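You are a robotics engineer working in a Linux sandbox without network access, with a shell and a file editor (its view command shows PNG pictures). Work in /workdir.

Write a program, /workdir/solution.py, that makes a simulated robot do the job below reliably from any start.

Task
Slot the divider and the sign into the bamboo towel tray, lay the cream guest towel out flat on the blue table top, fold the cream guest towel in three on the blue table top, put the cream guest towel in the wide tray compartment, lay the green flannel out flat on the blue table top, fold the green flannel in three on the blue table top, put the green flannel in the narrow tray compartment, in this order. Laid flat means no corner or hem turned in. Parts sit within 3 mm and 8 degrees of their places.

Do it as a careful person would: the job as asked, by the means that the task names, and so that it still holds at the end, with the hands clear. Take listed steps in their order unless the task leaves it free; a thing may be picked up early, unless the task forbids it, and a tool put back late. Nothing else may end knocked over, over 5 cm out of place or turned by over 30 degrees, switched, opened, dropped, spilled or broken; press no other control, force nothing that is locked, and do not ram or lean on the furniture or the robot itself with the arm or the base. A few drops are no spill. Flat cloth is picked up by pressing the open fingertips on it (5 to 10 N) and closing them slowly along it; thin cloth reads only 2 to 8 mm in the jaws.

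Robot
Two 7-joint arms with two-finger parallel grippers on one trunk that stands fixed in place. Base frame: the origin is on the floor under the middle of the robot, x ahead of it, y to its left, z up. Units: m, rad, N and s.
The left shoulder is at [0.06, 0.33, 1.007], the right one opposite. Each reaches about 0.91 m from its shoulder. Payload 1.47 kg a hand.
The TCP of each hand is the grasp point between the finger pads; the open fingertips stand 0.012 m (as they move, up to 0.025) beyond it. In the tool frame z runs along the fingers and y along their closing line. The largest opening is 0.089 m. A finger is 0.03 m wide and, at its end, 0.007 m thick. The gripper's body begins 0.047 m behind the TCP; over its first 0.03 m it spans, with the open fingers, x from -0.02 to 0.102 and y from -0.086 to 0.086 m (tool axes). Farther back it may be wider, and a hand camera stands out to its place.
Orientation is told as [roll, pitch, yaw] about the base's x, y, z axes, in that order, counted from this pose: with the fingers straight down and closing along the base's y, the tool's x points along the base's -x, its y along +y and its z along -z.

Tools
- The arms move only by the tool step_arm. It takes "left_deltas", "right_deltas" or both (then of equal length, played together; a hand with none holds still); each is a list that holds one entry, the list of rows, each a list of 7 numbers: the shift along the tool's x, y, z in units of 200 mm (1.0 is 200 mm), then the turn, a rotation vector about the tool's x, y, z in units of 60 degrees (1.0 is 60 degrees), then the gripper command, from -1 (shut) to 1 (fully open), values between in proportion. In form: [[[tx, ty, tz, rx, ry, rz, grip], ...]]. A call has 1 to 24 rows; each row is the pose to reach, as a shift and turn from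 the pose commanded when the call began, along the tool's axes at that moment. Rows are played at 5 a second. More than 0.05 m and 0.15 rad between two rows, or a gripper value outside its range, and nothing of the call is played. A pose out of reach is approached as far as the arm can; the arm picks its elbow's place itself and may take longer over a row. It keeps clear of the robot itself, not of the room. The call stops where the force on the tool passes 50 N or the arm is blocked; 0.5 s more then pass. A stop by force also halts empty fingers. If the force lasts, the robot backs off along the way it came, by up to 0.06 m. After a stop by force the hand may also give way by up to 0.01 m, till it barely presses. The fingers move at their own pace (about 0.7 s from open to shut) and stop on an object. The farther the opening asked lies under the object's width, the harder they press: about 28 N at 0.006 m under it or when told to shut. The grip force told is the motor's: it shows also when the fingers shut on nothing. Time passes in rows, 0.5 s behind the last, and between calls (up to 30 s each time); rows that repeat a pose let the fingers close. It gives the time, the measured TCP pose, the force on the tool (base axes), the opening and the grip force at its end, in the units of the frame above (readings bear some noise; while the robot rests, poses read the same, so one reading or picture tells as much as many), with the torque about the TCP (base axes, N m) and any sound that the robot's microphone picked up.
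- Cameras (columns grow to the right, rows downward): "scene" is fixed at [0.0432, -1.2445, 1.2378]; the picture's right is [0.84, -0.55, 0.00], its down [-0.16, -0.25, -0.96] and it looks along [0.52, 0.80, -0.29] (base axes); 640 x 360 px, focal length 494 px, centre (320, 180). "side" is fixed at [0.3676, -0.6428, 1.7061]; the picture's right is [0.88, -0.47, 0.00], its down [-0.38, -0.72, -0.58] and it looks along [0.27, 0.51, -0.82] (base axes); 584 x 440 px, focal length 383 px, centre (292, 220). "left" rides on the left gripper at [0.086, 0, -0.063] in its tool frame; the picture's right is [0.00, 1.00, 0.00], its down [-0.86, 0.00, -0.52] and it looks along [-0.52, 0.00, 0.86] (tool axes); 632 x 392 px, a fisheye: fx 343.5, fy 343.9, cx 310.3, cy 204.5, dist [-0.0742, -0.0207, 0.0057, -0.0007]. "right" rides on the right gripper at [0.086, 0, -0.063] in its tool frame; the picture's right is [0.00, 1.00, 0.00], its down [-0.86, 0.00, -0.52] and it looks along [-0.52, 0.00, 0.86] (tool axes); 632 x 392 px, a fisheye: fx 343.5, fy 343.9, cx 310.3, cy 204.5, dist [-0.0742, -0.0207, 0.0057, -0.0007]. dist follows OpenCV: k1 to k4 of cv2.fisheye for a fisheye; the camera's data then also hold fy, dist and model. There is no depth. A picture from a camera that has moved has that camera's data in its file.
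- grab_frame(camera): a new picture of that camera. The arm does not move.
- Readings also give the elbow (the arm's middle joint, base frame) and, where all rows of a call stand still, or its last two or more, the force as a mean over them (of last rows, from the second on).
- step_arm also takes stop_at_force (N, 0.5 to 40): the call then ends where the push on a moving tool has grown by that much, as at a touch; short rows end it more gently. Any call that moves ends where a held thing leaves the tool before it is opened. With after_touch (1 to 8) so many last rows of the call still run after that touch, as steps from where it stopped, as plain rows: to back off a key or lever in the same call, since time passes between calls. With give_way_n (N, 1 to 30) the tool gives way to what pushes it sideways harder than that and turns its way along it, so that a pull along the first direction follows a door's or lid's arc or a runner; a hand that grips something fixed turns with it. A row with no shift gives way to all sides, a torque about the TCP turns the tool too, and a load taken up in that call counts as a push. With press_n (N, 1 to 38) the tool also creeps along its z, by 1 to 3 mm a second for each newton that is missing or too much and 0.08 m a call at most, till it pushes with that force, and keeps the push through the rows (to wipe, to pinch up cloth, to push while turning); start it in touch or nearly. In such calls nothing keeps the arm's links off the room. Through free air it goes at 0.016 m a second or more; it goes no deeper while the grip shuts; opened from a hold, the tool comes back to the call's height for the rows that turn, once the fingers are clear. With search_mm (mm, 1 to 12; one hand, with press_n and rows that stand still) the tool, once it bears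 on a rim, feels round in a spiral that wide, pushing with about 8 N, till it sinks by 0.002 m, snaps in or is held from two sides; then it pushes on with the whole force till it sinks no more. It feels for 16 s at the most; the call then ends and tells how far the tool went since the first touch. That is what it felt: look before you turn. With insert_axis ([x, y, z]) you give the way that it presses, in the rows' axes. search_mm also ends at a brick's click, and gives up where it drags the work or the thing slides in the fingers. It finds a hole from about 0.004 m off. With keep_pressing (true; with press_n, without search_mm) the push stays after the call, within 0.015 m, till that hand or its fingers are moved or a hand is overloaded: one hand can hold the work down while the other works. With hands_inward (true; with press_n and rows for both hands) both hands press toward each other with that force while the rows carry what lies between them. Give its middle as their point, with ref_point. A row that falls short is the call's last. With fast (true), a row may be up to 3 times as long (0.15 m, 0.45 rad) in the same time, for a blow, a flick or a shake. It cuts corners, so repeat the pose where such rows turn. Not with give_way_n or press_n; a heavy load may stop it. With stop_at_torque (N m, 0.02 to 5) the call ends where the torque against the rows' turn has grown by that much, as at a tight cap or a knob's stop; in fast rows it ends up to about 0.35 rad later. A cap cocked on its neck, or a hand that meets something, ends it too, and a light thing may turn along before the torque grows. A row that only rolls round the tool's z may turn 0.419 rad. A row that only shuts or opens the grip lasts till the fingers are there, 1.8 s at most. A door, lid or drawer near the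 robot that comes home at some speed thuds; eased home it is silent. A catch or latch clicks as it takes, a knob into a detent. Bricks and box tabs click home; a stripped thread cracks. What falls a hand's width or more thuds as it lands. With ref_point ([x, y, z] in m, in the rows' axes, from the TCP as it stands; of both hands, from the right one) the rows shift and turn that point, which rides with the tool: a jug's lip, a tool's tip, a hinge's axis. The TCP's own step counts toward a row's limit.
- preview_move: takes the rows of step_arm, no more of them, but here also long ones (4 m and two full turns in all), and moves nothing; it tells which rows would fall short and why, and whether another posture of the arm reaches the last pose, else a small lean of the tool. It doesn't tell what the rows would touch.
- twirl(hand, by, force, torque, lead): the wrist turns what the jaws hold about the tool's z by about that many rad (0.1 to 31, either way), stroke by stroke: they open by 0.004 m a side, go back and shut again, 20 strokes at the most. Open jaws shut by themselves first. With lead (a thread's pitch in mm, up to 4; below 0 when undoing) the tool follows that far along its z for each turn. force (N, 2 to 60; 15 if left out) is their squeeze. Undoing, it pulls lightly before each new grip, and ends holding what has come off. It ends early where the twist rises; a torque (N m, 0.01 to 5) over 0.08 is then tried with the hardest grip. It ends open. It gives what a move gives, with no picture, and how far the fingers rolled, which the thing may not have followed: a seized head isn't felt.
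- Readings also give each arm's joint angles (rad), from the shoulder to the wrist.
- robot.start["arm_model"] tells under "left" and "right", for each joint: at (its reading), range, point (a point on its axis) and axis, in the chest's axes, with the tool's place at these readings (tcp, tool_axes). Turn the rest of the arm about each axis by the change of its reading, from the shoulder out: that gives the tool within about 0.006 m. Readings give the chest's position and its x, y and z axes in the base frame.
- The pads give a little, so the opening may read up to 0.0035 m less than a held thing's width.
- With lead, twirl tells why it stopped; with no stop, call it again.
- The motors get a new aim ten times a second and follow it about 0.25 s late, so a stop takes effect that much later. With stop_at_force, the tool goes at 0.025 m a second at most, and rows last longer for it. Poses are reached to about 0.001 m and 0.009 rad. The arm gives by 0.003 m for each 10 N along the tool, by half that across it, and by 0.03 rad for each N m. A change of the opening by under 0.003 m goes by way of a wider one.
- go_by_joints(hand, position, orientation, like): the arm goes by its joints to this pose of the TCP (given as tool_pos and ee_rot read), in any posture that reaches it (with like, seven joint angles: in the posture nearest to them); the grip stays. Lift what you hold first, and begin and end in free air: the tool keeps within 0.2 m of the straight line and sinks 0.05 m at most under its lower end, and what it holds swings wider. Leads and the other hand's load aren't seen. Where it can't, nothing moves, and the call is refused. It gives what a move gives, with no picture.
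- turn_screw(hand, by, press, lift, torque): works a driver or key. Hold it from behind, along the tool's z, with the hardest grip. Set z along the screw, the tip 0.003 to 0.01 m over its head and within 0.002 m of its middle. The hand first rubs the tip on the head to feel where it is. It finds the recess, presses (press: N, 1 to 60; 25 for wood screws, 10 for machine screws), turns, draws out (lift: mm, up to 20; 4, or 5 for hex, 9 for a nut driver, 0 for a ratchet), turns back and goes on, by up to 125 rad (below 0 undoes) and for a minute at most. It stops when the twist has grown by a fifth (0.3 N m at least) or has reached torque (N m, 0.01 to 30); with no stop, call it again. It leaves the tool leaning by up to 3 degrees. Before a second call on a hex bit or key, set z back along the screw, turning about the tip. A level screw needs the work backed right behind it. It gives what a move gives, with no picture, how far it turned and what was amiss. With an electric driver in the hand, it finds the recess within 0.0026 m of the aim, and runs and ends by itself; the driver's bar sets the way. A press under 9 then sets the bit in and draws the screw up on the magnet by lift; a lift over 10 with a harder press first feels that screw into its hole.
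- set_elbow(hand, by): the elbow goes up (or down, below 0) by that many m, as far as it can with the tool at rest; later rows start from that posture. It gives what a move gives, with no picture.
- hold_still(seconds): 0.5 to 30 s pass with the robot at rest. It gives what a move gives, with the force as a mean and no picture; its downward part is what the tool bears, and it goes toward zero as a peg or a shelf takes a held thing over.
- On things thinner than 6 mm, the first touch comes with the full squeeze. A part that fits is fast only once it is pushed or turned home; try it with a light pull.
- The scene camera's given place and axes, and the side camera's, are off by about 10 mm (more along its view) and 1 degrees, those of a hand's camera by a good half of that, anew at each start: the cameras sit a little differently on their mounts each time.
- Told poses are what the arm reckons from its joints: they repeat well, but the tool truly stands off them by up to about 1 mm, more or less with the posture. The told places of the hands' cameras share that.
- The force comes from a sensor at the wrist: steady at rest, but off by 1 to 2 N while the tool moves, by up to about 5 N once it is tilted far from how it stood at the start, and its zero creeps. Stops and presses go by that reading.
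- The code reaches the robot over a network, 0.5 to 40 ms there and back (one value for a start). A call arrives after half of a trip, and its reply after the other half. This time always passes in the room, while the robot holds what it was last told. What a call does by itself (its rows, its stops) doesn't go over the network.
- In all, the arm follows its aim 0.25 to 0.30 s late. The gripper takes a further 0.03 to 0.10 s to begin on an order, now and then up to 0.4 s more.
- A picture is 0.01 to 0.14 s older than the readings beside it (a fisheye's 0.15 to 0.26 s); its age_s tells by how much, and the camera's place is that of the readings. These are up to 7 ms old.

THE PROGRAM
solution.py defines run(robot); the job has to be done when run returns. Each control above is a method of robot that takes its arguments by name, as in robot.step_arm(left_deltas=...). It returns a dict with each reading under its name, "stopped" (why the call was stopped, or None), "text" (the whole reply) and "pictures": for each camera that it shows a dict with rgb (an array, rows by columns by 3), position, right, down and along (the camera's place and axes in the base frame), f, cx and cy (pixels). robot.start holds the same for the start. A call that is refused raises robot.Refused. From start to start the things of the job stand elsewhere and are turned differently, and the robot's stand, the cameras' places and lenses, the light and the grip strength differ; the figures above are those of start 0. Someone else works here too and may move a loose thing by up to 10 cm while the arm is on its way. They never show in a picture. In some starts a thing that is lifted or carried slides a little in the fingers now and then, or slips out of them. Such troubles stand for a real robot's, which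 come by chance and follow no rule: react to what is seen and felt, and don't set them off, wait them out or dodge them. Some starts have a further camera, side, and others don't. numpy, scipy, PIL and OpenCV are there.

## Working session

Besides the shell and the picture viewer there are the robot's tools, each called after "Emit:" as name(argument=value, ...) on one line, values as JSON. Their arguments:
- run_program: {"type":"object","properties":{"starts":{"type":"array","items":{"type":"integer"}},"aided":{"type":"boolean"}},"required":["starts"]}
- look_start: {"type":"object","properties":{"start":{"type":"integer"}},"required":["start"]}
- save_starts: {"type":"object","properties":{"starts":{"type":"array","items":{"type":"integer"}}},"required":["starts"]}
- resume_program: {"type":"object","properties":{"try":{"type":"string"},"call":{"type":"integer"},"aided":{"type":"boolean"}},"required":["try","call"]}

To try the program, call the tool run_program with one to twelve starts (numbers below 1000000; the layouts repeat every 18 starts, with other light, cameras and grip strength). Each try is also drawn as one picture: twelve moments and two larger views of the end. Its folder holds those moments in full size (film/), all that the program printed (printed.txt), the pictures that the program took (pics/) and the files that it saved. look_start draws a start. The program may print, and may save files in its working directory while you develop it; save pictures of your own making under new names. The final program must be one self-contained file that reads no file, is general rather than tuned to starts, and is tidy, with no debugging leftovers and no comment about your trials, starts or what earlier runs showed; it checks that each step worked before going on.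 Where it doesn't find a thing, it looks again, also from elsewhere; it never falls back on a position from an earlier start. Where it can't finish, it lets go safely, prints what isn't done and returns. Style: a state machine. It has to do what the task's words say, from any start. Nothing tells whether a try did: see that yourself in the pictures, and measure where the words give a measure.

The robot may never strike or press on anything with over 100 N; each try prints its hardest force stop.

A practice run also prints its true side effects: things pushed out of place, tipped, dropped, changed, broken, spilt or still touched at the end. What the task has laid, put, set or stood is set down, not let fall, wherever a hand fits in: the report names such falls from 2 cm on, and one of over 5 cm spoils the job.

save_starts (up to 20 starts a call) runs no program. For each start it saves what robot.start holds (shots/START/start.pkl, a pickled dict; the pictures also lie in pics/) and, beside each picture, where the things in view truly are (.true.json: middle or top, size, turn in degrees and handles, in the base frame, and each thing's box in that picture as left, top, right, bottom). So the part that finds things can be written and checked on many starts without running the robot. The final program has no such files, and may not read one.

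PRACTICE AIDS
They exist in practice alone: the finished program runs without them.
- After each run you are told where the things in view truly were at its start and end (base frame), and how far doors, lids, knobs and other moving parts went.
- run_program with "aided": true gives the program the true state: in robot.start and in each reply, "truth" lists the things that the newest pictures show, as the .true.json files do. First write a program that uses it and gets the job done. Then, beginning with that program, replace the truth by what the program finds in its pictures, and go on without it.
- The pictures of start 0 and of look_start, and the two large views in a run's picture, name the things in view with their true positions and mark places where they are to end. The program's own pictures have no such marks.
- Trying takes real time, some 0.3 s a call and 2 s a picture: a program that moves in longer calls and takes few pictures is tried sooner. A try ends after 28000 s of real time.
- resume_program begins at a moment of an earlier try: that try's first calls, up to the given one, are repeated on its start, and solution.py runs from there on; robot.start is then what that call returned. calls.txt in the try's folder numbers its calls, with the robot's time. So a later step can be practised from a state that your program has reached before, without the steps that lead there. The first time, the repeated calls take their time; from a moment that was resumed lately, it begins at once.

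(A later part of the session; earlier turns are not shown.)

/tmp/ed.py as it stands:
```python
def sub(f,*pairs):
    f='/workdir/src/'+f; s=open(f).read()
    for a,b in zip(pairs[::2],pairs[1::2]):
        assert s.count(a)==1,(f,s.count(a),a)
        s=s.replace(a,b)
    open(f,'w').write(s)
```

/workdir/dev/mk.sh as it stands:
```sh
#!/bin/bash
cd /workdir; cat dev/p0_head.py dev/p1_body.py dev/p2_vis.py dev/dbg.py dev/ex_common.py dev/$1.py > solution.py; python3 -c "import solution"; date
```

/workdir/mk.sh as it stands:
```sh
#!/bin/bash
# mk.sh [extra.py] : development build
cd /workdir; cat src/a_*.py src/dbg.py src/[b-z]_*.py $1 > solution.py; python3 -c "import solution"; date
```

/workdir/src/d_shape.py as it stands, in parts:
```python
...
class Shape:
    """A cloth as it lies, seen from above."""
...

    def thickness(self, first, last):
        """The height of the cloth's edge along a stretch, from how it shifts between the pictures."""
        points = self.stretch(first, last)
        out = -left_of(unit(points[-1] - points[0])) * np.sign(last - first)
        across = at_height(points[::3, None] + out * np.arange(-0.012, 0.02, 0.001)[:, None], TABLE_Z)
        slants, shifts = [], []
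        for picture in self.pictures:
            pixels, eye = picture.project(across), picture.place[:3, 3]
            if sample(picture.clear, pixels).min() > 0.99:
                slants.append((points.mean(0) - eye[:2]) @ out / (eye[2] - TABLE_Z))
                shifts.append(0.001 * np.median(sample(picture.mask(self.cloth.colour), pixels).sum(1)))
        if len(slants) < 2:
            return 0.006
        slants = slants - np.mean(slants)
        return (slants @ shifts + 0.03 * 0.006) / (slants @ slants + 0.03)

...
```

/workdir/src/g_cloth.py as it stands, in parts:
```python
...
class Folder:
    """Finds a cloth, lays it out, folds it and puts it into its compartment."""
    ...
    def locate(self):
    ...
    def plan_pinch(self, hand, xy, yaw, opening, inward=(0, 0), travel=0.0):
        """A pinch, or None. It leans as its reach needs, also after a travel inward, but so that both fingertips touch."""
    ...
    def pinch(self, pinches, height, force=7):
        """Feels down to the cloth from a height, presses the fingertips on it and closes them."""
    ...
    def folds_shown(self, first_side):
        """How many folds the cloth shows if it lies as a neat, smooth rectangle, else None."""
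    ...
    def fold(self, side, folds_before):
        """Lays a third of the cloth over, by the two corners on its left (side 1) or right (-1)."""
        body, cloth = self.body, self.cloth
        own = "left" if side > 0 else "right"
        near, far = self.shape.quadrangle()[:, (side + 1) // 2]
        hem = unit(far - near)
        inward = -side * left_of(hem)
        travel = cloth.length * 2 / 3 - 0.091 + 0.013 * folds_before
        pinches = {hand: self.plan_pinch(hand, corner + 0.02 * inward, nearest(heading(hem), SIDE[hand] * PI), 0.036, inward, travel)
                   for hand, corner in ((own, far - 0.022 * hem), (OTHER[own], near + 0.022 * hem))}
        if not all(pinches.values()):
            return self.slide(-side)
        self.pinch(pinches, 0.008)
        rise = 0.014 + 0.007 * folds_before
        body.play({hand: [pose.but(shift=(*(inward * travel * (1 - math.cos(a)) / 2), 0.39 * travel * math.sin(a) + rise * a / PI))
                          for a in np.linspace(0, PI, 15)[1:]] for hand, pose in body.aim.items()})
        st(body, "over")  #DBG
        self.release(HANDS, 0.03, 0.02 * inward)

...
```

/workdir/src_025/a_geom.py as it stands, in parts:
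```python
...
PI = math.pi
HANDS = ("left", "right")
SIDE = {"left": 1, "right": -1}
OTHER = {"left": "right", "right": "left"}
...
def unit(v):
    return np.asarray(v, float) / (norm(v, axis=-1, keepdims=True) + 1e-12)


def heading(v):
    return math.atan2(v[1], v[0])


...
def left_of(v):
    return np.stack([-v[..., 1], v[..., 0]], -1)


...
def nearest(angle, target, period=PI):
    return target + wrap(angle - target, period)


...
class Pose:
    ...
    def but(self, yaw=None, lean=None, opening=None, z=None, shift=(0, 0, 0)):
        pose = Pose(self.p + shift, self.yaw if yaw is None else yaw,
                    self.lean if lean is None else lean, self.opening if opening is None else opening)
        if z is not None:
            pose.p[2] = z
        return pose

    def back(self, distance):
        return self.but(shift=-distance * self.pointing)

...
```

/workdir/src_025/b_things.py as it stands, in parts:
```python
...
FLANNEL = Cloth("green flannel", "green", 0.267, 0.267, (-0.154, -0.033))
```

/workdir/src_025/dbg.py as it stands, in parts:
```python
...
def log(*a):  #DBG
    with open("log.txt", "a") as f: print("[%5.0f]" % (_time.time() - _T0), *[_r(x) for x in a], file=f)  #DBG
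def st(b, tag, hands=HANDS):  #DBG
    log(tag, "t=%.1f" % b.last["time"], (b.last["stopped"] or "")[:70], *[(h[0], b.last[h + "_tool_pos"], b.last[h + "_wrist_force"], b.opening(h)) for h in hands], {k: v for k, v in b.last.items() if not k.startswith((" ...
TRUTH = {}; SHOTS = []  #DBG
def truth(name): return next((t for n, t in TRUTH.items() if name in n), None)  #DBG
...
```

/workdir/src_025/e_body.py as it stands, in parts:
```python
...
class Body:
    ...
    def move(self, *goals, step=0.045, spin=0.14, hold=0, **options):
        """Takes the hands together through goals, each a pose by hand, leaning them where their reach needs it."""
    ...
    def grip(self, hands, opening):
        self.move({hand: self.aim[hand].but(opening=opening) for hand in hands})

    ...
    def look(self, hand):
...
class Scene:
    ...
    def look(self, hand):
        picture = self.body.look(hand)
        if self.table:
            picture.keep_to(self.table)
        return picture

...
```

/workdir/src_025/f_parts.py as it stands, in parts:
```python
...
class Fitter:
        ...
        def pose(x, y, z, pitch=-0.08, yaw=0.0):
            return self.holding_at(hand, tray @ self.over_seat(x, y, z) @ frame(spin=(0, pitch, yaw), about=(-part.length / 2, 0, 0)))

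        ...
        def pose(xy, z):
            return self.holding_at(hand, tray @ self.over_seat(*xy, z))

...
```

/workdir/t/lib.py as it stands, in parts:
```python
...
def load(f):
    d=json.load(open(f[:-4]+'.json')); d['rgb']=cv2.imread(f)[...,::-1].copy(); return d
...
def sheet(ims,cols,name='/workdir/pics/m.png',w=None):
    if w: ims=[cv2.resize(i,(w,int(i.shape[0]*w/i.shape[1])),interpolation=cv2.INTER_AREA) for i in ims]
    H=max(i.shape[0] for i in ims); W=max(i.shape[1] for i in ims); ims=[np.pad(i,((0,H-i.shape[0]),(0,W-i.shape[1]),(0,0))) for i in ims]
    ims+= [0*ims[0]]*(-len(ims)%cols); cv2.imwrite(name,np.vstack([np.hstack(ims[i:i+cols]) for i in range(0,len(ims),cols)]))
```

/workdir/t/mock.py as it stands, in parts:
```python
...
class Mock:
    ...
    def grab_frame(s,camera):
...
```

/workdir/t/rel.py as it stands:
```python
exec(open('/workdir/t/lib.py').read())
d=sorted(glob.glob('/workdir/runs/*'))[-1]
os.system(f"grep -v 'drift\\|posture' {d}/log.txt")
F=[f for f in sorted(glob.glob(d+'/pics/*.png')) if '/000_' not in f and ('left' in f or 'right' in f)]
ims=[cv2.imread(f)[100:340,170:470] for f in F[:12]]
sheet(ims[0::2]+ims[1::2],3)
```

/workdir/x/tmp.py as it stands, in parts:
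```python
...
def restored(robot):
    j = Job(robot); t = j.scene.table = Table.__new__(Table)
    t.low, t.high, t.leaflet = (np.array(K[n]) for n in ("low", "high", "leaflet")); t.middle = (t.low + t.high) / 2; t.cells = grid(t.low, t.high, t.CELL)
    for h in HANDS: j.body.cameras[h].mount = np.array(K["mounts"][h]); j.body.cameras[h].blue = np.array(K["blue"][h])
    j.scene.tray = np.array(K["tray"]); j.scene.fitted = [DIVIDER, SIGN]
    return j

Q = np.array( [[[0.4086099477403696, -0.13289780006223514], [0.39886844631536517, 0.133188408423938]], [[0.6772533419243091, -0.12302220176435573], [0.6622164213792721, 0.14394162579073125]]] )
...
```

View /workdir/pics/m.png

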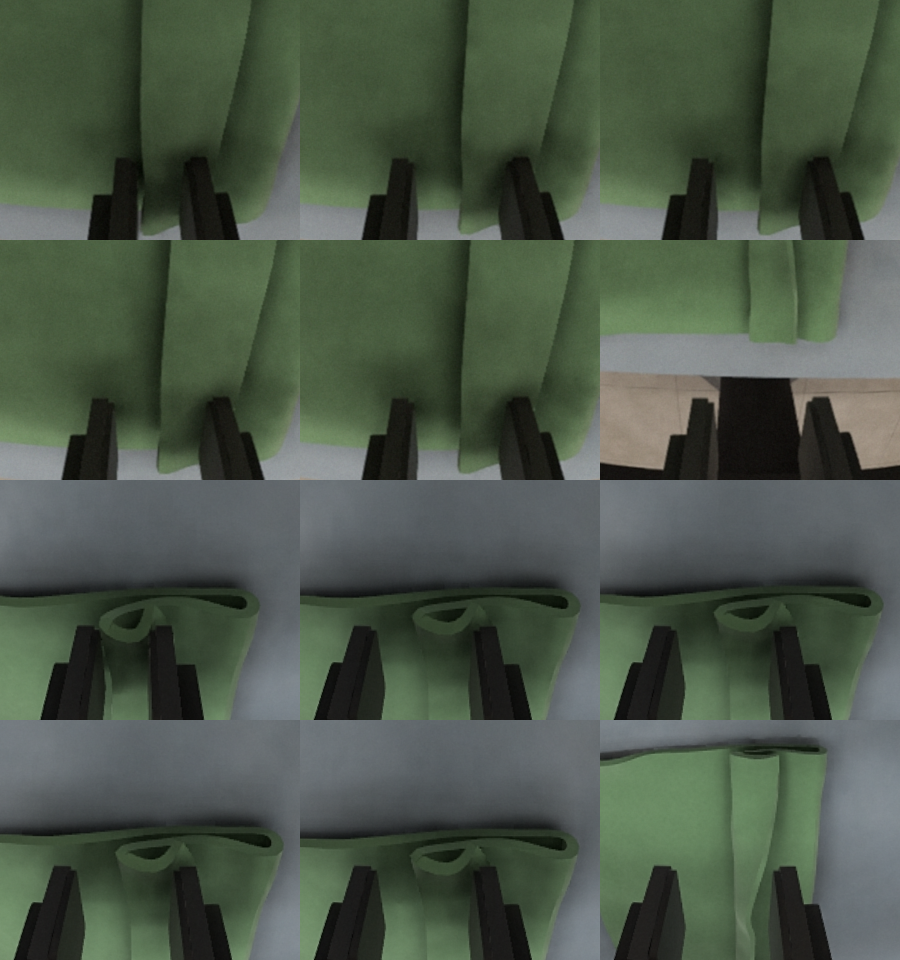

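```bash
cd /workdir; cat > x/rel0.py <<'E'

def run(robot):
    j = restored(robot); b = j.body
    for h in HANDS: b.aim[h].opening = 0
    f = Folder.__new__(Folder); f.scene, f.body, f.cloth, f.spot, f.misses = j.scene, b, FLANNEL, Q.mean((0, 1)) + (0, .045), []
    near, far = Q[:, 0]; inward = left_of(unit(far - near))
    def shots():
        for h in HANDS: b.look(h)
    b.move({h: b.aim[h].but(shift=(*(-0.008 * inward), 0.02)) for h in HANDS}); shots()
    b.grip(HANDS, 0.012); shots()
    b.grip(HANDS, 0.02); shots()
    b.grip(HANDS, 0.05); shots()
    b.move({h: b.aim[h].but(shift=(*(0.03 * inward), 0)) for h in HANDS}); shots()
    b.move({h: b.aim[h].but(shift=(0, 0, 0.1)) for h in HANDS}); shots()
E
cat x/head400.py x/rel0.py > x/tmp.py; ./mk.sh x/tmp.py
```

```text
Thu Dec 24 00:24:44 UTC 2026
```

Emit:
resume_program(try="025_start400", call=302, aided=true)

```text
start 400: the program ran to its end; ended at 489 s after 18 calls; force stops 0; side effects: none; picture: runs/028_start400/film.png
truly, at the start (base frame, m): dark divider middle [0.664, 0.041, 0.762], turned -34.0 degrees; towel sign middle [0.774, 0.266, 0.78], turned -98.0 degrees; cream guest towel middle [0.758, 0.444, 0.764], its own corners [[0.755, 0.529, 0.743], [0.694, 0.444, 0.743], [0.72, 0.303, 0.743], [0.751, 0.519, 0.801]], 23% lying open; blue table top top [0.72, 0.0, 0.74], turned -90.0 degrees; wide tray compartment top [0.615, -0.308, 0.746], turned -90.0 degrees; green flannel middle [0.528, 0.38, 0.762], its own corners [[0.571, 0.373, 0.744], [0.543, 0.286, 0.744], [0.474, 0.288, 0.747], [0.6, 0.448, 0.751]], 28% lying open; narrow tray compartment top [0.615, -0.469, 0.746], turned -90.0 degrees; bamboo towel tray middle [0.629, -0.375, 0.76], turned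 -90.0 degrees
truly, at the end (base frame, m): dark divider middle [0.61, -0.401, 0.768], turned -91.0 degrees; towel sign middle [0.792, -0.321, 0.786], turned -91.0 degrees; cream guest towel middle [0.609, -0.31, 0.755], its own corners [[0.749, -0.388, 0.757], [0.474, -0.364, 0.768], [0.475, -0.244, 0.757], [0.752, -0.265, 0.754]], 34% lying open; blue table top top [0.72, 0.0, 0.74], turned -90.0 degrees; wide tray compartment top [0.611, -0.308, 0.746], turned -90.0 degrees; green flannel middle [0.536, 0.027, 0.747], its own corners [[0.398, 0.124, 0.745], [0.413, -0.029, 0.769], [0.672, -0.013, 0.758], [0.661, 0.141, 0.751]], 69% lying open; narrow tray compartment top [0.61, -0.469, 0.746], turned -90.0 degrees; towel tray leaflet middle [0.948, 0.093, 0.873], turned -88.0 degrees; bamboo towel tray middle [0.624, -0.375, 0.76], turned -90.0 degrees
```

```bash
cd /workdir; python3 t/rel.py
```

```text
(no output)
```

View /workdir/pics/m.png

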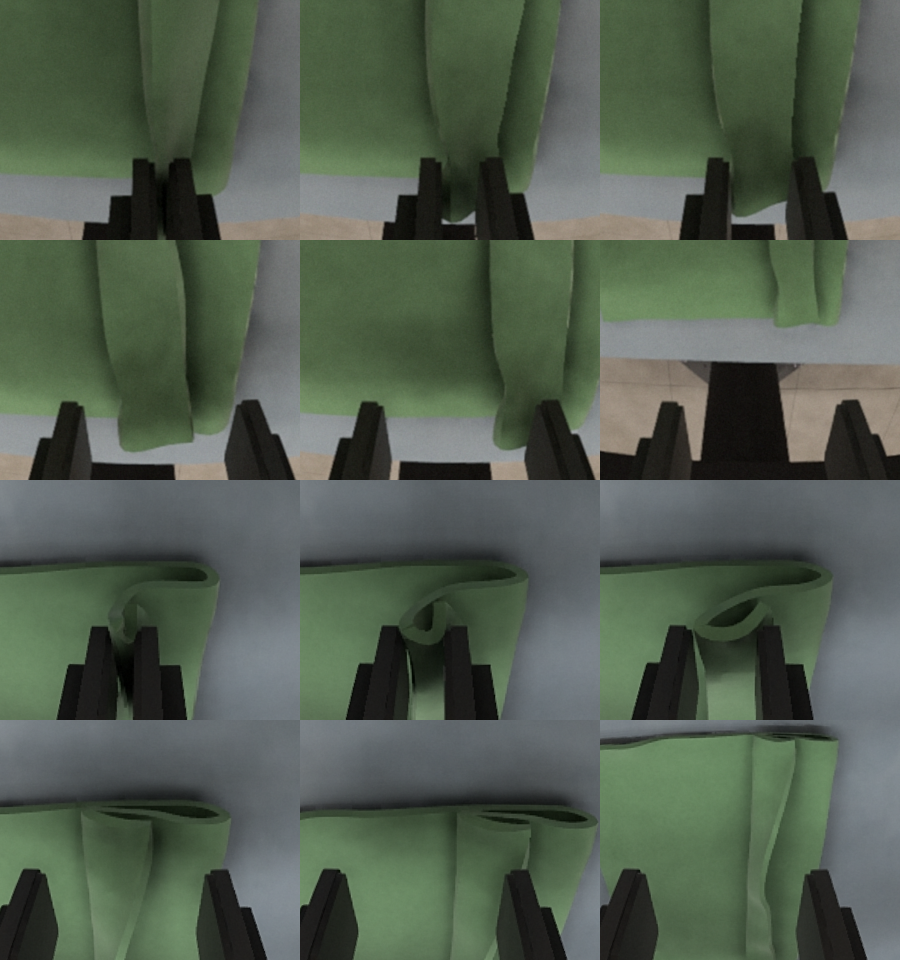

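```bash
cd /workdir && cat > t/crease2.py <<'E'
import pickle,numpy as np,re,os
from scipy import ndimage
R=pickle.load(open('/workdir/t/crease.pkl','rb'))
rows=[]
for r in R:
    f=f'/workdir/runs/{r["name"]}/log.txt'
    if not os.path.exists(f): continue
    L=ndimage.uniform_filter1d(r['light'],9,axis=1)[:,6:-6]
    dip=ndimage.grey_closing(L,size=(1,1,15))-L
    ln=0.418 if r['cloth']=='cream' else 0.267
    s=np.percentile(dip[:,:,22:int(1000*(ln/3-0.028))+10].max(2).mean(0),85)
    lines=[l[8:] for l in open(f)]
    i=next(i for i,l in enumerate(lines) if l.startswith(f'OBS {r["n"]} '))
    p=next(k for k in range(i,0,-1) if lines[k].startswith('pinch'))
    q=next(k for k in range(p,0,-1) if lines[k].startswith('rect'))
    H=[eval(x) for x in re.findall(r"\['[lr]', \[.*?\], \[.*?\], [\d.e-]+\]",lines[p])]
    W=eval(re.findall(r"\[.*?\]",lines[q])[1])
    rows.append((s,r['name'],r['n'],r['cloth'],r['folds'],r['side'],[h[3] for h in H],[h[1][2] for h in H],W,np.round(r['width'],3).tolist()))
rows.sort(key=lambda x:-x[0])
for r in rows[:7]: print(r)
for c in ('cream','green'):
  for n in (1,2):
    G=[r for r in rows if r[3]==c and r[4]==n and len(r[6])==2 and r[0]<.05]
    print(c,n,len(G),'open',np.percentile([r[6] for r in G],(0,10,50,90,100)),'z',np.percentile([r[7] for r in G],(0,10,50,90,100)).round(4),'before',np.percentile([r[8] for r in G],(0,10,50,90,100)).round(3),'after',np.percentile([r[9] for r in G],(0,10,50,90,100)).round(3))
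E
python3 t/crease2.py; grep -c "FOLD: a pinch missed" runs/02[1245]*/printed.txt | grep -v ":0"
cat > x/rel1.py <<'E'

def run(robot):
    j = restored(robot); b = j.body
    f = Folder.__new__(Folder); f.scene, f.body, f.cloth, f.spot, f.misses = j.scene, b, FLANNEL, Q.mean((0, 1)), []
    def shots():
        for h in HANDS: b.look(h)
    shots(); log("Q", Q.reshape(4, 2), truth("flannel")["own_corners"])
    for depth, opening in ((0.02, 0.036), (0.017, 0.036), (0.014, 0.036), (0.017, 0.03), (0.014, 0.03), (0.011, 0.03), (0.014, 0.024), (0.011, 0.024), (0.008, 0.03)):
        C = np.array(truth("flannel")["own_corners"])[:, :2]; C = C[np.argsort(C[:, 1])[:2]]; near, far = C[np.argsort(C[:, 0])]
        hem = unit(far - near); inward = left_of(hem)
        pinches = {hand: f.plan_pinch(hand, corner + depth * inward, nearest(heading(hem), SIDE[hand] * PI), opening, inward, 0.087)
                   for hand, corner in (("right", far - 0.022 * hem), ("left", near + 0.022 * hem))}
        f.approach = lambda pinches, height, first=f.approach if depth == 0.02 else None: first(pinches, height) if first else b.move({h: p.pose.back(height) for h, p in pinches.items()})
        log("TRY", depth, opening, near, far)
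        with suppress(Setback): f.pinch(pinches, 0.008)
        down = dict(b.aim)
        b.move({h: b.aim[h].but(shift=(*(0.004 * inward), 0.02)) for h in HANDS}); shots(); log([b.opening(h) for h in HANDS], truth("flannel")["own_corners"])
        b.move({h: down[h].but(shift=(0, 0, 0.01)) for h in HANDS})
        b.move({h: b.aim[h].but(opening=0.04, shift=(*(-0.02 * inward), 0.01)) for h in HANDS}, hold=2)
        TRUTH.update({t["name"]: t for t in robot.grab_frame(camera="scene").get("truth", [])})
E
cat x/head400.py x/rel1.py > x/tmp.py; sed -i 's/"stopped", "text", "time", "truth", "pictures")/"stopped", "text", "time", "truth", "pictures", "arm_model")/' src/dbg.py; ./mk.sh x/tmp.py
```

```text
(np.float32(0.2852624), '024_start214', 29, 'green', 2, -1, [0.0065, 0.0055], [0.769, 0.7678], [0.171, 0.1681], [0.084, 0.079])
(np.float32(0.28212366), '024_start214', 11, 'cream', 2, 1, [0.006, 0.006], [0.7677, 0.7692], [0.2629, 0.2769], [0.109, 0.128])
(np.float32(0.25201154), '021_start114', 7, 'cream', 1, 1, [0.0055, 0.004], [0.7692, 0.7696], [0.4144, 0.4164], [0.269, 0.267])
(np.float32(0.19540378), '021_start129', 9, 'cream', 2, 1, [0.0056, 0.006], [0.7681, 0.769], [0.2796, 0.2833], [0.124, 0.13])
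(np.float32(0.15482655), '022_start202', 16, 'green', 2, 1, [0.0078, 0.0067], [0.7686, 0.7685], [0.1789, 0.1889], [0.089, 0.094])
(np.float32(0.104144305), '019_start103', 16, 'cream', 1, -1, [0.0031, 0.0044], [0.7687, 0.7678], [0.417, 0.4187], [0.285, 0.276])
(np.float32(0.031106895), '021_start116', 14, 'green', 1, 1, [0.0073, 0.0043], [0.7685, 0.7696], [0.2674, 0.2674], [0.179, 0.176])
cream 1 54 open [0.0024  0.00471 0.0067  0.0076  0.0085 ] z [0.767  0.7678 0.7685 0.7699 0.7714] before [0.408 0.412 0.417 0.421 0.423] after [0.258 0.276 0.28  0.284 0.289]
cream 2 50 open [0.0036  0.0044  0.0067  0.00773 0.0082 ] z [0.7668 0.7676 0.7682 0.7691 0.7711] before [0.258 0.275 0.281 0.285 0.288] after [0.119 0.128 0.135 0.143 0.15 ]
green 1 52 open [0.004   0.00453 0.0067  0.008   0.0087 ] z [0.767  0.7679 0.7685 0.7691 0.7699] before [0.259 0.262 0.267 0.27  0.272] after [0.168 0.172 0.177 0.187 0.191]
green 2 50 open [0.004   0.00587 0.0072  0.00821 0.0089 ] z [0.7671 0.7679 0.7684 0.7691 0.7696] before [0.17  0.172 0.177 0.187 0.19 ] after [0.08  0.083 0.088 0.095 0.099]
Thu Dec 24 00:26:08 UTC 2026
```

Emit:
resume_program(try="025_start400", call=298, aided=true)

```text
start 400: the program crashed; ended at 470 s after 2 calls; force stops 0; side effects: none; picture: runs/029_start400/film.png
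truly, at the start (base frame, m): dark divider middle [0.664, 0.041, 0.762], turned -34.0 degrees; towel sign middle [0.774, 0.266, 0.78], turned -98.0 degrees; cream guest towel middle [0.758, 0.444, 0.764], its own corners [[0.755, 0.529, 0.743], [0.694, 0.444, 0.743], [0.72, 0.303, 0.743], [0.751, 0.519, 0.801]], 23% lying open; blue table top top [0.72, 0.0, 0.74], turned -90.0 degrees; wide tray compartment top [0.615, -0.308, 0.746], turned -90.0 degrees; green flannel middle [0.528, 0.38, 0.762], its own corners [[0.571, 0.373, 0.744], [0.543, 0.286, 0.744], [0.474, 0.288, 0.747], [0.6, 0.448, 0.751]], 28% lying open; narrow tray compartment top [0.615, -0.469, 0.746], turned -90.0 degrees; bamboo towel tray middle [0.629, -0.375, 0.76], turned -90.0 degrees
truly, at the end (base frame, m): dark divider middle [0.61, -0.401, 0.768], turned -91.0 degrees; towel sign middle [0.792, -0.321, 0.786], turned -91.0 degrees; cream guest towel middle [0.609, -0.31, 0.755], its own corners [[0.749, -0.388, 0.757], [0.474, -0.364, 0.768], [0.475, -0.244, 0.757], [0.752, -0.265, 0.754]], 34% lying open; blue table top top [0.72, 0.0, 0.74], turned -90.0 degrees; wide tray compartment top [0.611, -0.308, 0.746], turned -90.0 degrees; green flannel middle [0.536, 0.005, 0.743], its own corners [[0.398, 0.127, 0.745], [0.409, -0.135, 0.744], [0.676, -0.123, 0.744], [0.66, 0.145, 0.751]], 100% lying open; narrow tray compartment top [0.61, -0.469, 0.746], turned -90.0 degrees; bamboo towel tray middle [0.624, -0.375, 0.76], turned -90.0 degrees; towel tray leaflet middle [0.948, 0.093, 0.873], turned -88.0 degrees
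Traceback (most recent call last):
  File "solution.py", line 1801, in run
    with suppress(Setback): f.pinch(pinches, 0.008)
                            ~~~~~~~^^^^^^^^^^^^^^^^
  File "solution.py", line 1356, in pinch
    show(self, {h: p.pose for h, p in pinches.items()})  #DBG
    ~~~~^^^^^^^^^^^^^^^^^^^^^^^^^^^^^^^^^^^^^^^^^^^^^^^
  File "solution.py", line 218, in show
    s = f.shape; low, high = s.centre - (0.24, 0.3), s.centre + (0.24, 0.3); px = lambda p: tuple(int(v) for v in ((high - p[:2]) / 0.00125)[::-1])  #DBG
        ^^^^^^^
AttributeError: 'Folder' object has no attribute 'shape'
```

```bash
cd /workdir; python3 - <<'E'
exec(open('/workdir/t/lib.py').read())
d=sorted(glob.glob('/workdir/runs/*'))[-1]
os.system(f"grep -v 'drift\\|posture\\|joints' {d}/log.txt")
F=[f for f in sorted(glob.glob(d+'/pics/*.png')) if '/000_' not in f and ('left' in f or 'right' in f)][2:]
ims=[cv2.imread(f)[140:320,230:400] for f in F]
sheet([np.vstack(ims[i:i+2][::-1]) for i in range(0,len(ims),2)],5,w=250)
E
```

```text
[  998] Q [[0.4086, -0.1329], [0.3989, 0.1332], [0.6773, -0.123], [0.6622, 0.1439]] [[0.398, 0.127, 0.745], [0.409, -0.135, 0.744], [0.676, -0.123, 0.744], [0.66, 0.145, 0.751]]
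[  998] TRY 0.02 0.036 [0.409, -0.135] [0.676, -0.123]
```

```bash
cd /workdir && printf '\ndef show(*a): pass\n' >> x/head400.py; cat x/head400.py x/rel1.py > x/tmp.py; ./mk.sh x/tmp.py; cat > t/rel1.py <<'E'
exec(open('/workdir/t/lib.py').read())
d=sorted(glob.glob('/workdir/runs/*'))[-1]
os.system(f"grep -v 'drift\\|posture\\|joints' {d}/log.txt")
F=[f for f in sorted(glob.glob(d+'/pics/*.png')) if '/000_' not in f and ('left' in f or 'right' in f)][2:]
ims=[cv2.imread(f)[140:320,230:400] for f in F]
sheet([np.vstack(ims[i:i+2][::-1]) for i in range(0,len(ims),2)],5,w=250)
E
```

```text
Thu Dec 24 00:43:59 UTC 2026
```

Emit:
resume_program(try="025_start400", call=298, aided=true)

```text
start 400: the program crashed; ended at 536 s after 72 calls; force stops 0; side effects: flannel is still touched; picture: runs/030_start400/film.png
truly, at the start (base frame, m): dark divider middle [0.664, 0.041, 0.762], turned -34.0 degrees; towel sign middle [0.774, 0.266, 0.78], turned -98.0 degrees; cream guest towel middle [0.758, 0.444, 0.764], its own corners [[0.755, 0.529, 0.743], [0.694, 0.444, 0.743], [0.72, 0.303, 0.743], [0.751, 0.519, 0.801]], 23% lying open; blue table top top [0.72, 0.0, 0.74], turned -90.0 degrees; wide tray compartment top [0.615, -0.308, 0.746], turned -90.0 degrees; green flannel middle [0.528, 0.38, 0.762], its own corners [[0.571, 0.373, 0.744], [0.543, 0.286, 0.744], [0.474, 0.288, 0.747], [0.6, 0.448, 0.751]], 28% lying open; narrow tray compartment top [0.615, -0.469, 0.746], turned -90.0 degrees; bamboo towel tray middle [0.629, -0.375, 0.76], turned -90.0 degrees
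truly, at the end (base frame, m): dark divider middle [0.61, -0.401, 0.768], turned -91.0 degrees; towel sign middle [0.792, -0.321, 0.786], turned -91.0 degrees; cream guest towel middle [0.609, -0.31, 0.755], its own corners [[0.749, -0.388, 0.757], [0.474, -0.364, 0.768], [0.475, -0.244, 0.757], [0.752, -0.265, 0.754]], 34% lying open; blue table top top [0.72, 0.0, 0.74], turned -90.0 degrees; wide tray compartment top [0.611, -0.308, 0.746], turned -90.0 degrees; green flannel middle [0.537, -0.001, 0.744], its own corners [[0.394, 0.115, 0.745], [0.422, -0.146, 0.743], [0.679, -0.095, 0.756], [0.656, 0.142, 0.751]], 97% lying open; narrow tray compartment top [0.61, -0.469, 0.746], turned -90.0 degrees; bamboo towel tray middle [0.624, -0.375, 0.76], turned -90.0 degrees; towel tray leaflet middle [0.948, 0.093, 0.873], turned -88.0 degrees
Traceback (most recent call last):
  File "solution.py", line 1806, in run
    b.move({h: down[h].but(shift=(0, 0, 0.01)) for h in HANDS})
    ~~~~~~^^^^^^^^^^^^^^^^^^^^^^^^^^^^^^^^^^^^^^^^^^^^^^^^^^^^^
  File "solution.py", line 780, in move
    return self.play({hand: path + path[-1:] * hold for hand, path in paths.items()}, **options)
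           ~~~~~~~~~^^^^^^^^^^^^^^^^^^^^^^^^^^^^^^^^^^^^^^^^^^^^^^^^^^^^^^^^^^^^^^^^^^^^^^^^^^^^
  File "solution.py", line 757, in play
    raise Setback(stopped)
<run_path>.Setback: stopped in row 1 (left hand): the held thing left the tool; the commanded pose is now the measured one
```

```bash
cd /workdir; python3 t/rel1.py
```

```text
[    2] Q [[0.4086, -0.1329], [0.3989, 0.1332], [0.6773, -0.123], [0.6622, 0.1439]] [[0.398, 0.127, 0.745], [0.409, -0.135, 0.744], [0.676, -0.123, 0.744], [0.66, 0.145, 0.751]]
[    2] TRY 0.02 0.036 [0.409, -0.135] [0.676, -0.123]
[   13] pinch t=476.6  ['r', [0.6534, -0.0852, 0.7678], [-2.0, -2.2, 8.4], 0.0068] ['l', [0.4282, -0.098, 0.7687], [1.5, -2.1, 7.2], 0.0072] 
[   18] [0.0044, 0.0064] [[0.397, 0.124, 0.745], [0.418, -0.102, 0.748], [0.672, -0.081, 0.755], [0.66, 0.142, 0.751]]
[   23] TRY 0.017 0.036 [0.415, -0.136] [0.676, -0.122]
[   32] pinch t=485.4  ['r', [0.6543, -0.0897, 0.768], [-0.4, -1.5, 6.9], 0.0088] ['l', [0.4351, -0.1027, 0.7685], [0.2, -2.0, 7.2], 0.0084] 
[   37] [0.0044, 0.0044] [[0.397, 0.124, 0.745], [0.412, -0.098, 0.759], [0.674, -0.085, 0.756], [0.66, 0.142, 0.751]]
[   42] TRY 0.014 0.036 [0.414, -0.135] [0.677, -0.119]
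[   53] pinch t=493.9  ['r', [0.6548, -0.0887, 0.7678], [-0.5, -1.5, 7.0], 0.0084] ['l', [0.434, -0.105, 0.7679], [0.0, -2.0, 7.4], 0.0068] 
[   57] [0.0064, 0.0044] [[0.397, 0.124, 0.745], [0.412, -0.1, 0.761], [0.674, -0.084, 0.759], [0.66, 0.143, 0.751]]
[   62] TRY 0.017 0.03 [0.413, -0.135] [0.677, -0.119]
[   73] pinch t=502.7  ['r', [0.6547, -0.0881, 0.7676], [-0.4, -1.8, 7.0], 0.0064] ['l', [0.4333, -0.104, 0.7686], [0.7, -2.0, 6.4], 0.006] 
[   78] [0.006, 0.006] [[0.397, 0.124, 0.745], [0.411, -0.105, 0.755], [0.676, -0.085, 0.756], [0.659, 0.144, 0.751]]
[   82] TRY 0.014 0.03 [0.414, -0.135] [0.677, -0.118]
[   92] pinch t=510.4  ['r', [0.6556, -0.0907, 0.7674], [-0.3, -1.7, 8.3], 0.006] ['l', [0.435, -0.1072, 0.7681], [0.9, -1.8, 6.8], 0.006] 
[   96] [0.006, 0.006] [[0.397, 0.124, 0.745], [0.412, -0.103, 0.758], [0.674, -0.086, 0.755], [0.659, 0.144, 0.751]]
[   99] TRY 0.011 0.03 [0.414, -0.137] [0.678, -0.119]
[  109] pinch t=518.7  ['r', [0.6565, -0.0953, 0.7675], [0.1, -1.5, 7.1], 0.0056] ['l', [0.4345, -0.1132, 0.769], [0.9, -1.9, 7.0], 0.004] 
[  113] [0.004, 0.006] [[0.396, 0.122, 0.745], [0.414, -0.109, 0.758], [0.676, -0.09, 0.757], [0.658, 0.145, 0.751]]
[  117] TRY 0.014 0.024 [0.417, -0.141] [0.679, -0.121]
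[  126] pinch t=526.7  ['r', [0.6563, -0.0972, 0.7679], [-0.1, -1.3, 7.7], 0.004] ['l', [0.4363, -0.1166, 0.7688], [0.9, -2.1, 6.9], 0.004] 
[  129] [0.004, 0.004] [[0.394, 0.116, 0.745], [0.416, -0.113, 0.757], [0.678, -0.093, 0.756], [0.656, 0.143, 0.751]]
[  133] TRY 0.011 0.024 [0.419, -0.145] [0.68, -0.122]
[  143] pinch t=534.4  ['r', [0.6577, -0.1014, 0.7681], [-1.3, -1.7, 7.4], 0.0052] ['l', [0.4404, -0.1226, 0.7687], [1.9, -1.7, 6.0], 0.0044] 
[  148] [0.0012, 0.0048] [[0.394, 0.115, 0.745], [0.422, -0.146, 0.743], [0.678, -0.096, 0.756], [0.656, 0.142, 0.751]]
[  150] ! t=536.0 stopped in row 1 (left hand): the held thing left the tool; the comman ['l', [0.439, -0.1168, 0.784], [0.1, -0.3, 0.5], 0.0] ['r', [0.6556, -0.0967, 0.7837], [0.1, 0.1, -0.6], 0.0048] 
[  150]   q [[-0.03, 1.162, 1.262, 1.656, -1.171, 1.251, 1.585], [-0.157, 0.963, 0.777, 1.398, -0.716, 1.07, 0.656]] [[[0.4404, -0.1226, 0.7787], 3.2272, [0.0044, -0.0046]], [[0.6577, -0.1014, 0.7781], -3.053, [0.0032, -0.0017]]]
```

View /workdir/pics/m.png

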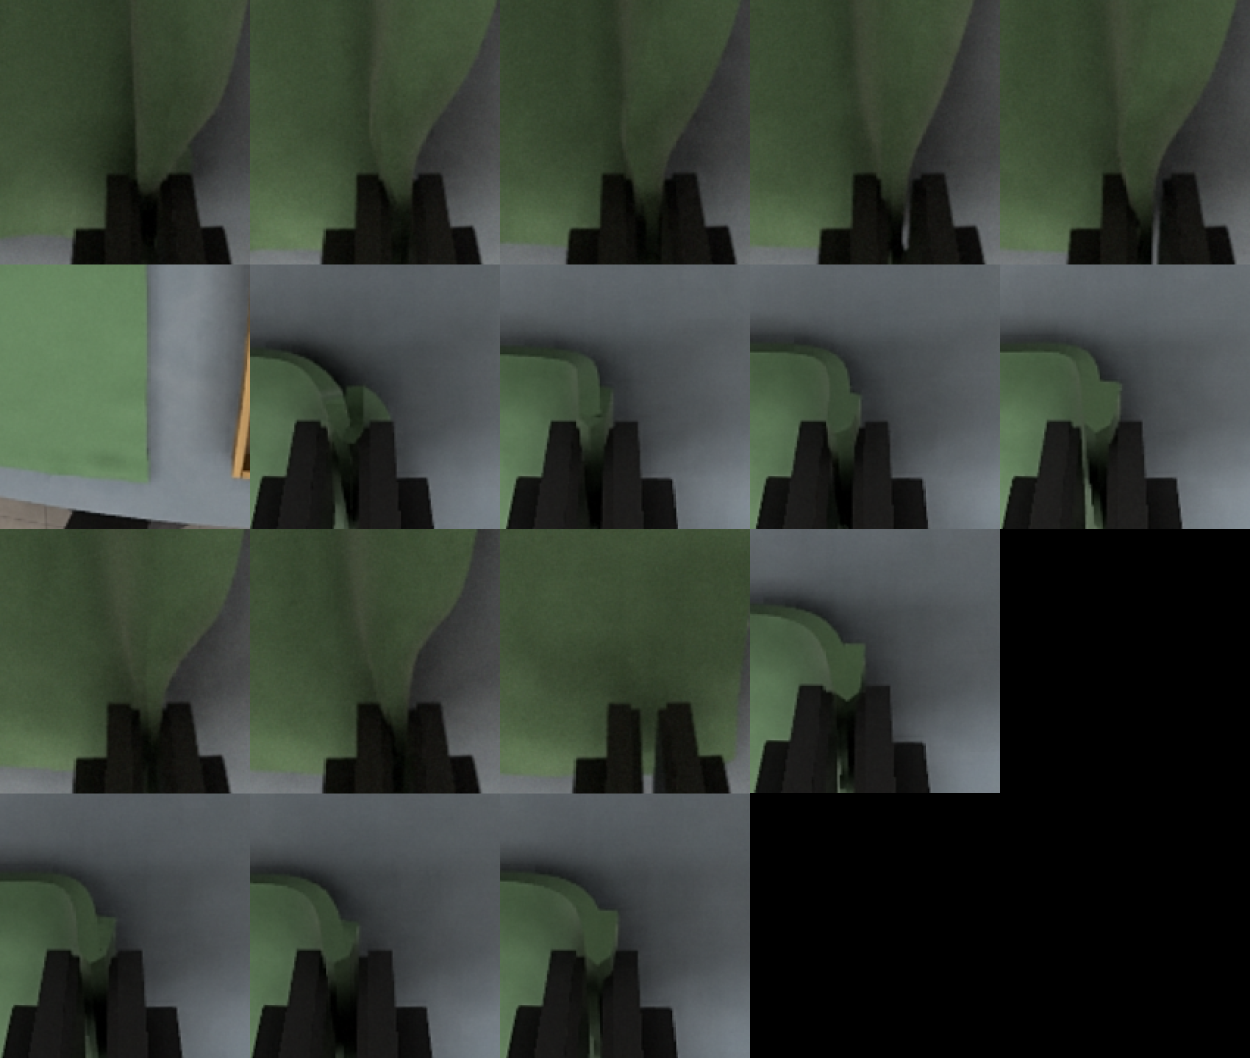

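```bash
cd /workdir && python3 - <<'E'
exec(open('/workdir/t/ed.py').read())
sub('g_cloth.py','''        travel = cloth.length * 2 / 3 - 0.091 + 0.013 * folds_before
        pinches = {hand: self.plan_pinch(hand, corner + 0.02 * inward, nearest(heading(hem), SIDE[hand] * PI), 0.036, inward, travel)
                   for hand, corner in ((own, far - 0.022 * hem), (OTHER[own], near + 0.022 * hem))}
''','''        travel = cloth.length * 2 / 3 - 0.079 + 0.013 * folds_before
        # The outer finger starts just off the hem: a hem that is doubled up in the jaws stays turned back when they open.
        points = {own: self.shape.edge_near(far - 0.022 * hem), OTHER[own]: self.shape.edge_near(near + 0.022 * hem)}
        pinches = {hand: self.plan_pinch(hand, xy + 0.015 * inward, nearest(heading(hem), SIDE[hand] * PI), 0.034, inward, travel)
                   for hand, xy in points.items()}
''')
sub('d_shape.py','''    def thickness(self, first, last):''','''    def edge_near(self, xy):
        return self.outline[norm(self.outline - xy, axis=1).argmin()]

    def thickness(self, first, last):''')
E
cat > x/rel2.py <<'E'

def run(robot):
    j = restored(robot); b = j.body
    f = Folder.__new__(Folder); f.scene, f.body, f.cloth, f.spot, f.misses = j.scene, b, FLANNEL, Q.mean((0, 1)), []
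    release = f.release
    def shots(*a):
        for h in HANDS: b.look(h)
        release(*a)
    f.release = shots
    near = Shape.edge_near
    for n, side in enumerate((-1, 1)):
        f.locate(); log(f.folds_shown(-1), truth("flannel")["own_corners"])
        Shape.edge_near = lambda s, xy: near(s, xy) + (0, -side * OFF)
        f.fold(side, n)
    f.locate(); log(f.folds_shown(-1), truth("flannel")["own_corners"])
E
(cat x/head400.py x/rel2.py; echo "OFF = 0.0") > x/tmp.py; ./mk.sh x/tmp.py
```

```text
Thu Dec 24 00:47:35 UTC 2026
```

Emit:
resume_program(try="025_start400", call=298, aided=true)

```text
start 400: the program ran to its end; ended at 507 s after 34 calls; force stops 0; side effects: none; picture: runs/031_start400/film.png
truly, at the start (base frame, m): dark divider middle [0.664, 0.041, 0.762], turned -34.0 degrees; towel sign middle [0.774, 0.266, 0.78], turned -98.0 degrees; cream guest towel middle [0.758, 0.444, 0.764], its own corners [[0.755, 0.529, 0.743], [0.694, 0.444, 0.743], [0.72, 0.303, 0.743], [0.751, 0.519, 0.801]], 23% lying open; blue table top top [0.72, 0.0, 0.74], turned -90.0 degrees; wide tray compartment top [0.615, -0.308, 0.746], turned -90.0 degrees; green flannel middle [0.528, 0.38, 0.762], its own corners [[0.571, 0.373, 0.744], [0.543, 0.286, 0.744], [0.474, 0.288, 0.747], [0.6, 0.448, 0.751]], 28% lying open; narrow tray compartment top [0.615, -0.469, 0.746], turned -90.0 degrees; bamboo towel tray middle [0.629, -0.375, 0.76], turned -90.0 degrees
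truly, at the end (base frame, m): dark divider middle [0.61, -0.401, 0.768], turned -91.0 degrees; towel sign middle [0.792, -0.321, 0.786], turned -91.0 degrees; cream guest towel middle [0.609, -0.31, 0.755], its own corners [[0.749, -0.388, 0.757], [0.474, -0.364, 0.768], [0.475, -0.244, 0.757], [0.752, -0.265, 0.754]], 34% lying open; blue table top top [0.72, 0.0, 0.74], turned -90.0 degrees; wide tray compartment top [0.611, -0.308, 0.746], turned -90.0 degrees; green flannel middle [0.536, -0.001, 0.75], its own corners [[0.402, -0.039, 0.769], [0.404, 0.026, 0.752], [0.669, 0.041, 0.753], [0.668, -0.026, 0.774]], 35% lying open; narrow tray compartment top [0.61, -0.469, 0.746], turned -90.0 degrees; bamboo towel tray middle [0.624, -0.375, 0.76], turned -90.0 degrees
```

```bash
cd /workdir; grep -v 'drift\|posture\|joints' runs/031_start400/log.txt; (cat x/head400.py x/rel2.py; echo "OFF = 0.004") > x/tmp.py; ./mk.sh x/tmp.py
```

```text
[    6] rect [0.2686, 0.2651] [0.2668, 0.2677] 0.0376 [0.0003, 0.0065, 0.0028, 0.0021] 0.9991
[    6] 0 [[0.398, 0.127, 0.745], [0.409, -0.135, 0.744], [0.676, -0.123, 0.744], [0.66, 0.145, 0.751]]
[   16] pinch t=479.9  ['r', [0.654, -0.0919, 0.7679], [-0.4, -1.8, 6.9], 0.0072] ['l', [0.4282, -0.1048, 0.7677], [0.4, -1.5, 7.4], 0.0044] 
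[   25] over t=483.3  ['l', [0.4243, -0.0039, 0.7775], [0.4, 0.1, 0.8], 0.0044] ['r', [0.6495, 0.009, 0.7789], [0.2, 0.6, 2.7], 0.0044] 
[   40] rect [0.2729, 0.2648] [0.1788, 0.1774] 0.0481 [0.0014, 0.0055, 0.0035, 0.0024] 0.67
[   40] crease 0.0111
[   40] 1 [[0.397, 0.124, 0.745], [0.402, 0.025, 0.753], [0.67, 0.038, 0.755], [0.661, 0.14, 0.751]]
[   50] pinch t=497.7  ['l', [0.6408, 0.1083, 0.768], [-0.1, 1.4, 6.5], 0.0072] ['r', [0.4215, 0.0984, 0.7676], [0.7, 2.3, 6.7], 0.0072] 
[   60] over t=501.0  ['l', [0.644, -0.0049, 0.7847], [0.2, -0.4, 1.3], 0.0044] ['r', [0.4259, -0.0157, 0.7844], [-0.1, -0.1, 0.3], 0.0044] 
[   72] rect [0.2758, 0.2691] [0.0886, 0.0868] 0.0535 [0.0041, 0.0016, 0.004, 0.0015] 0.3335
[   72] crease 0.0079
[   72] 2 [[0.402, -0.039, 0.769], [0.404, 0.026, 0.752], [0.669, 0.041, 0.753], [0.668, -0.026, 0.774]]
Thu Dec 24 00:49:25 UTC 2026
```

Emit:
resume_program(try="025_start400", call=298, aided=true)

```text
start 400: the program ran to its end; ended at 506 s after 34 calls; force stops 0; side effects: none; picture: runs/032_start400/film.png
truly, at the start (base frame, m): dark divider middle [0.664, 0.041, 0.762], turned -34.0 degrees; towel sign middle [0.774, 0.266, 0.78], turned -98.0 degrees; cream guest towel middle [0.758, 0.444, 0.764], its own corners [[0.755, 0.529, 0.743], [0.694, 0.444, 0.743], [0.72, 0.303, 0.743], [0.751, 0.519, 0.801]], 23% lying open; blue table top top [0.72, 0.0, 0.74], turned -90.0 degrees; wide tray compartment top [0.615, -0.308, 0.746], turned -90.0 degrees; green flannel middle [0.528, 0.38, 0.762], its own corners [[0.571, 0.373, 0.744], [0.543, 0.286, 0.744], [0.474, 0.288, 0.747], [0.6, 0.448, 0.751]], 28% lying open; narrow tray compartment top [0.615, -0.469, 0.746], turned -90.0 degrees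; bamboo towel tray middle [0.629, -0.375, 0.76], turned -90.0 degrees
truly, at the end (base frame, m): dark divider middle [0.61, -0.401, 0.768], turned -91.0 degrees; towel sign middle [0.792, -0.321, 0.786], turned -91.0 degrees; cream guest towel middle [0.609, -0.31, 0.755], its own corners [[0.749, -0.388, 0.757], [0.474, -0.364, 0.768], [0.475, -0.244, 0.757], [0.752, -0.265, 0.754]], 34% lying open; blue table top top [0.72, 0.0, 0.74], turned -90.0 degrees; wide tray compartment top [0.611, -0.308, 0.746], turned -90.0 degrees; green flannel middle [0.536, -0.002, 0.754], its own corners [[0.409, -0.061, 0.753], [0.408, 0.002, 0.766], [0.667, 0.016, 0.764], [0.666, -0.044, 0.743]], 34% lying open; narrow tray compartment top [0.61, -0.469, 0.746], turned -90.0 degrees; bamboo towel tray middle [0.624, -0.375, 0.76], turned -90.0 degrees
```

```bash
cd /workdir; grep -v 'drift\|posture\|joints' runs/032_start400/log.txt; (cat x/head400.py x/rel2.py; echo "OFF = -0.004") > x/tmp.py; ./mk.sh x/tmp.py
```

```text
[    7] rect [0.2688, 0.265] [0.2667, 0.2679] 0.0379 [0.0006, 0.0064, 0.0028, 0.0026] 0.9996
[    7] 0 [[0.398, 0.127, 0.745], [0.409, -0.135, 0.744], [0.676, -0.123, 0.744], [0.66, 0.145, 0.751]]
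[   20] pinch t=479.9  ['r', [0.6553, -0.0874, 0.7686], [-0.6, -1.7, 7.0], 0.0068] ['l', [0.4283, -0.1012, 0.7684], [0.7, -2.0, 7.2], 0.0064] 
[   28] over t=483.5  ['l', [0.4237, -0.0003, 0.7792], [1.5, -0.1, 2.3], 0.006] ['r', [0.6503, 0.0118, 0.7773], [-0.1, 0.4, 1.2], 0.0036] 
[   39] rect [0.2739, 0.2653] [0.1728, 0.173] 0.0093 [0.001, 0.0062, 0.0026, 0.0017] 0.6531
[   39] crease 0.01
[   39] 1 [[0.401, 0.123, 0.745], [0.403, 0.037, 0.753], [0.669, 0.043, 0.75], [0.664, 0.13, 0.751]]
[   48] pinch t=496.2  ['l', [0.6443, 0.0918, 0.7692], [-0.6, 1.6, 6.6], 0.004] ['r', [0.421, 0.0923, 0.7682], [0.8, 2.2, 6.9], 0.0076] 
[   56] over t=499.8  ['l', [0.6444, -0.0189, 0.7853], [-0.6, -0.4, 1.3], 0.004] ['r', [0.4214, -0.0224, 0.7853], [1.1, 0.5, 0.5], 0.0044] 
[   68] rect [0.2704, 0.2701] [0.0844, 0.0798] 0.0616 [0.0054, 0.003, 0.0048, 0.0027] 0.3112
[   68] crease 0.0178
[   68] 2 [[0.409, -0.061, 0.753], [0.408, 0.002, 0.766], [0.667, 0.016, 0.764], [0.666, -0.044, 0.743]]
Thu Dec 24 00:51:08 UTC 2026
```

Emit:
resume_program(try="025_start400", call=298, aided=true)

```text
start 400: the program ran to its end; ended at 506 s after 34 calls; force stops 0; side effects: none; picture: runs/033_start400/film.png
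truly, at the start (base frame, m): dark divider middle [0.664, 0.041, 0.762], turned -34.0 degrees; towel sign middle [0.774, 0.266, 0.78], turned -98.0 degrees; cream guest towel middle [0.758, 0.444, 0.764], its own corners [[0.755, 0.529, 0.743], [0.694, 0.444, 0.743], [0.72, 0.303, 0.743], [0.751, 0.519, 0.801]], 23% lying open; blue table top top [0.72, 0.0, 0.74], turned -90.0 degrees; wide tray compartment top [0.615, -0.308, 0.746], turned -90.0 degrees; green flannel middle [0.528, 0.38, 0.762], its own corners [[0.571, 0.373, 0.744], [0.543, 0.286, 0.744], [0.474, 0.288, 0.747], [0.6, 0.448, 0.751]], 28% lying open; narrow tray compartment top [0.615, -0.469, 0.746], turned -90.0 degrees; bamboo towel tray middle [0.629, -0.375, 0.76], turned -90.0 degrees
truly, at the end (base frame, m): dark divider middle [0.61, -0.401, 0.768], turned -91.0 degrees; towel sign middle [0.792, -0.321, 0.786], turned -91.0 degrees; cream guest towel middle [0.609, -0.31, 0.755], its own corners [[0.749, -0.388, 0.757], [0.474, -0.364, 0.768], [0.475, -0.244, 0.757], [0.752, -0.265, 0.754]], 34% lying open; blue table top top [0.72, 0.0, 0.74], turned -90.0 degrees; wide tray compartment top [0.611, -0.308, 0.746], turned -90.0 degrees; green flannel middle [0.536, -0.001, 0.75], its own corners [[0.403, -0.041, 0.762], [0.405, 0.025, 0.751], [0.671, 0.029, 0.751], [0.669, -0.025, 0.768]], 37% lying open; narrow tray compartment top [0.61, -0.469, 0.746], turned -90.0 degrees; bamboo towel tray middle [0.624, -0.375, 0.76], turned -90.0 degrees
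```

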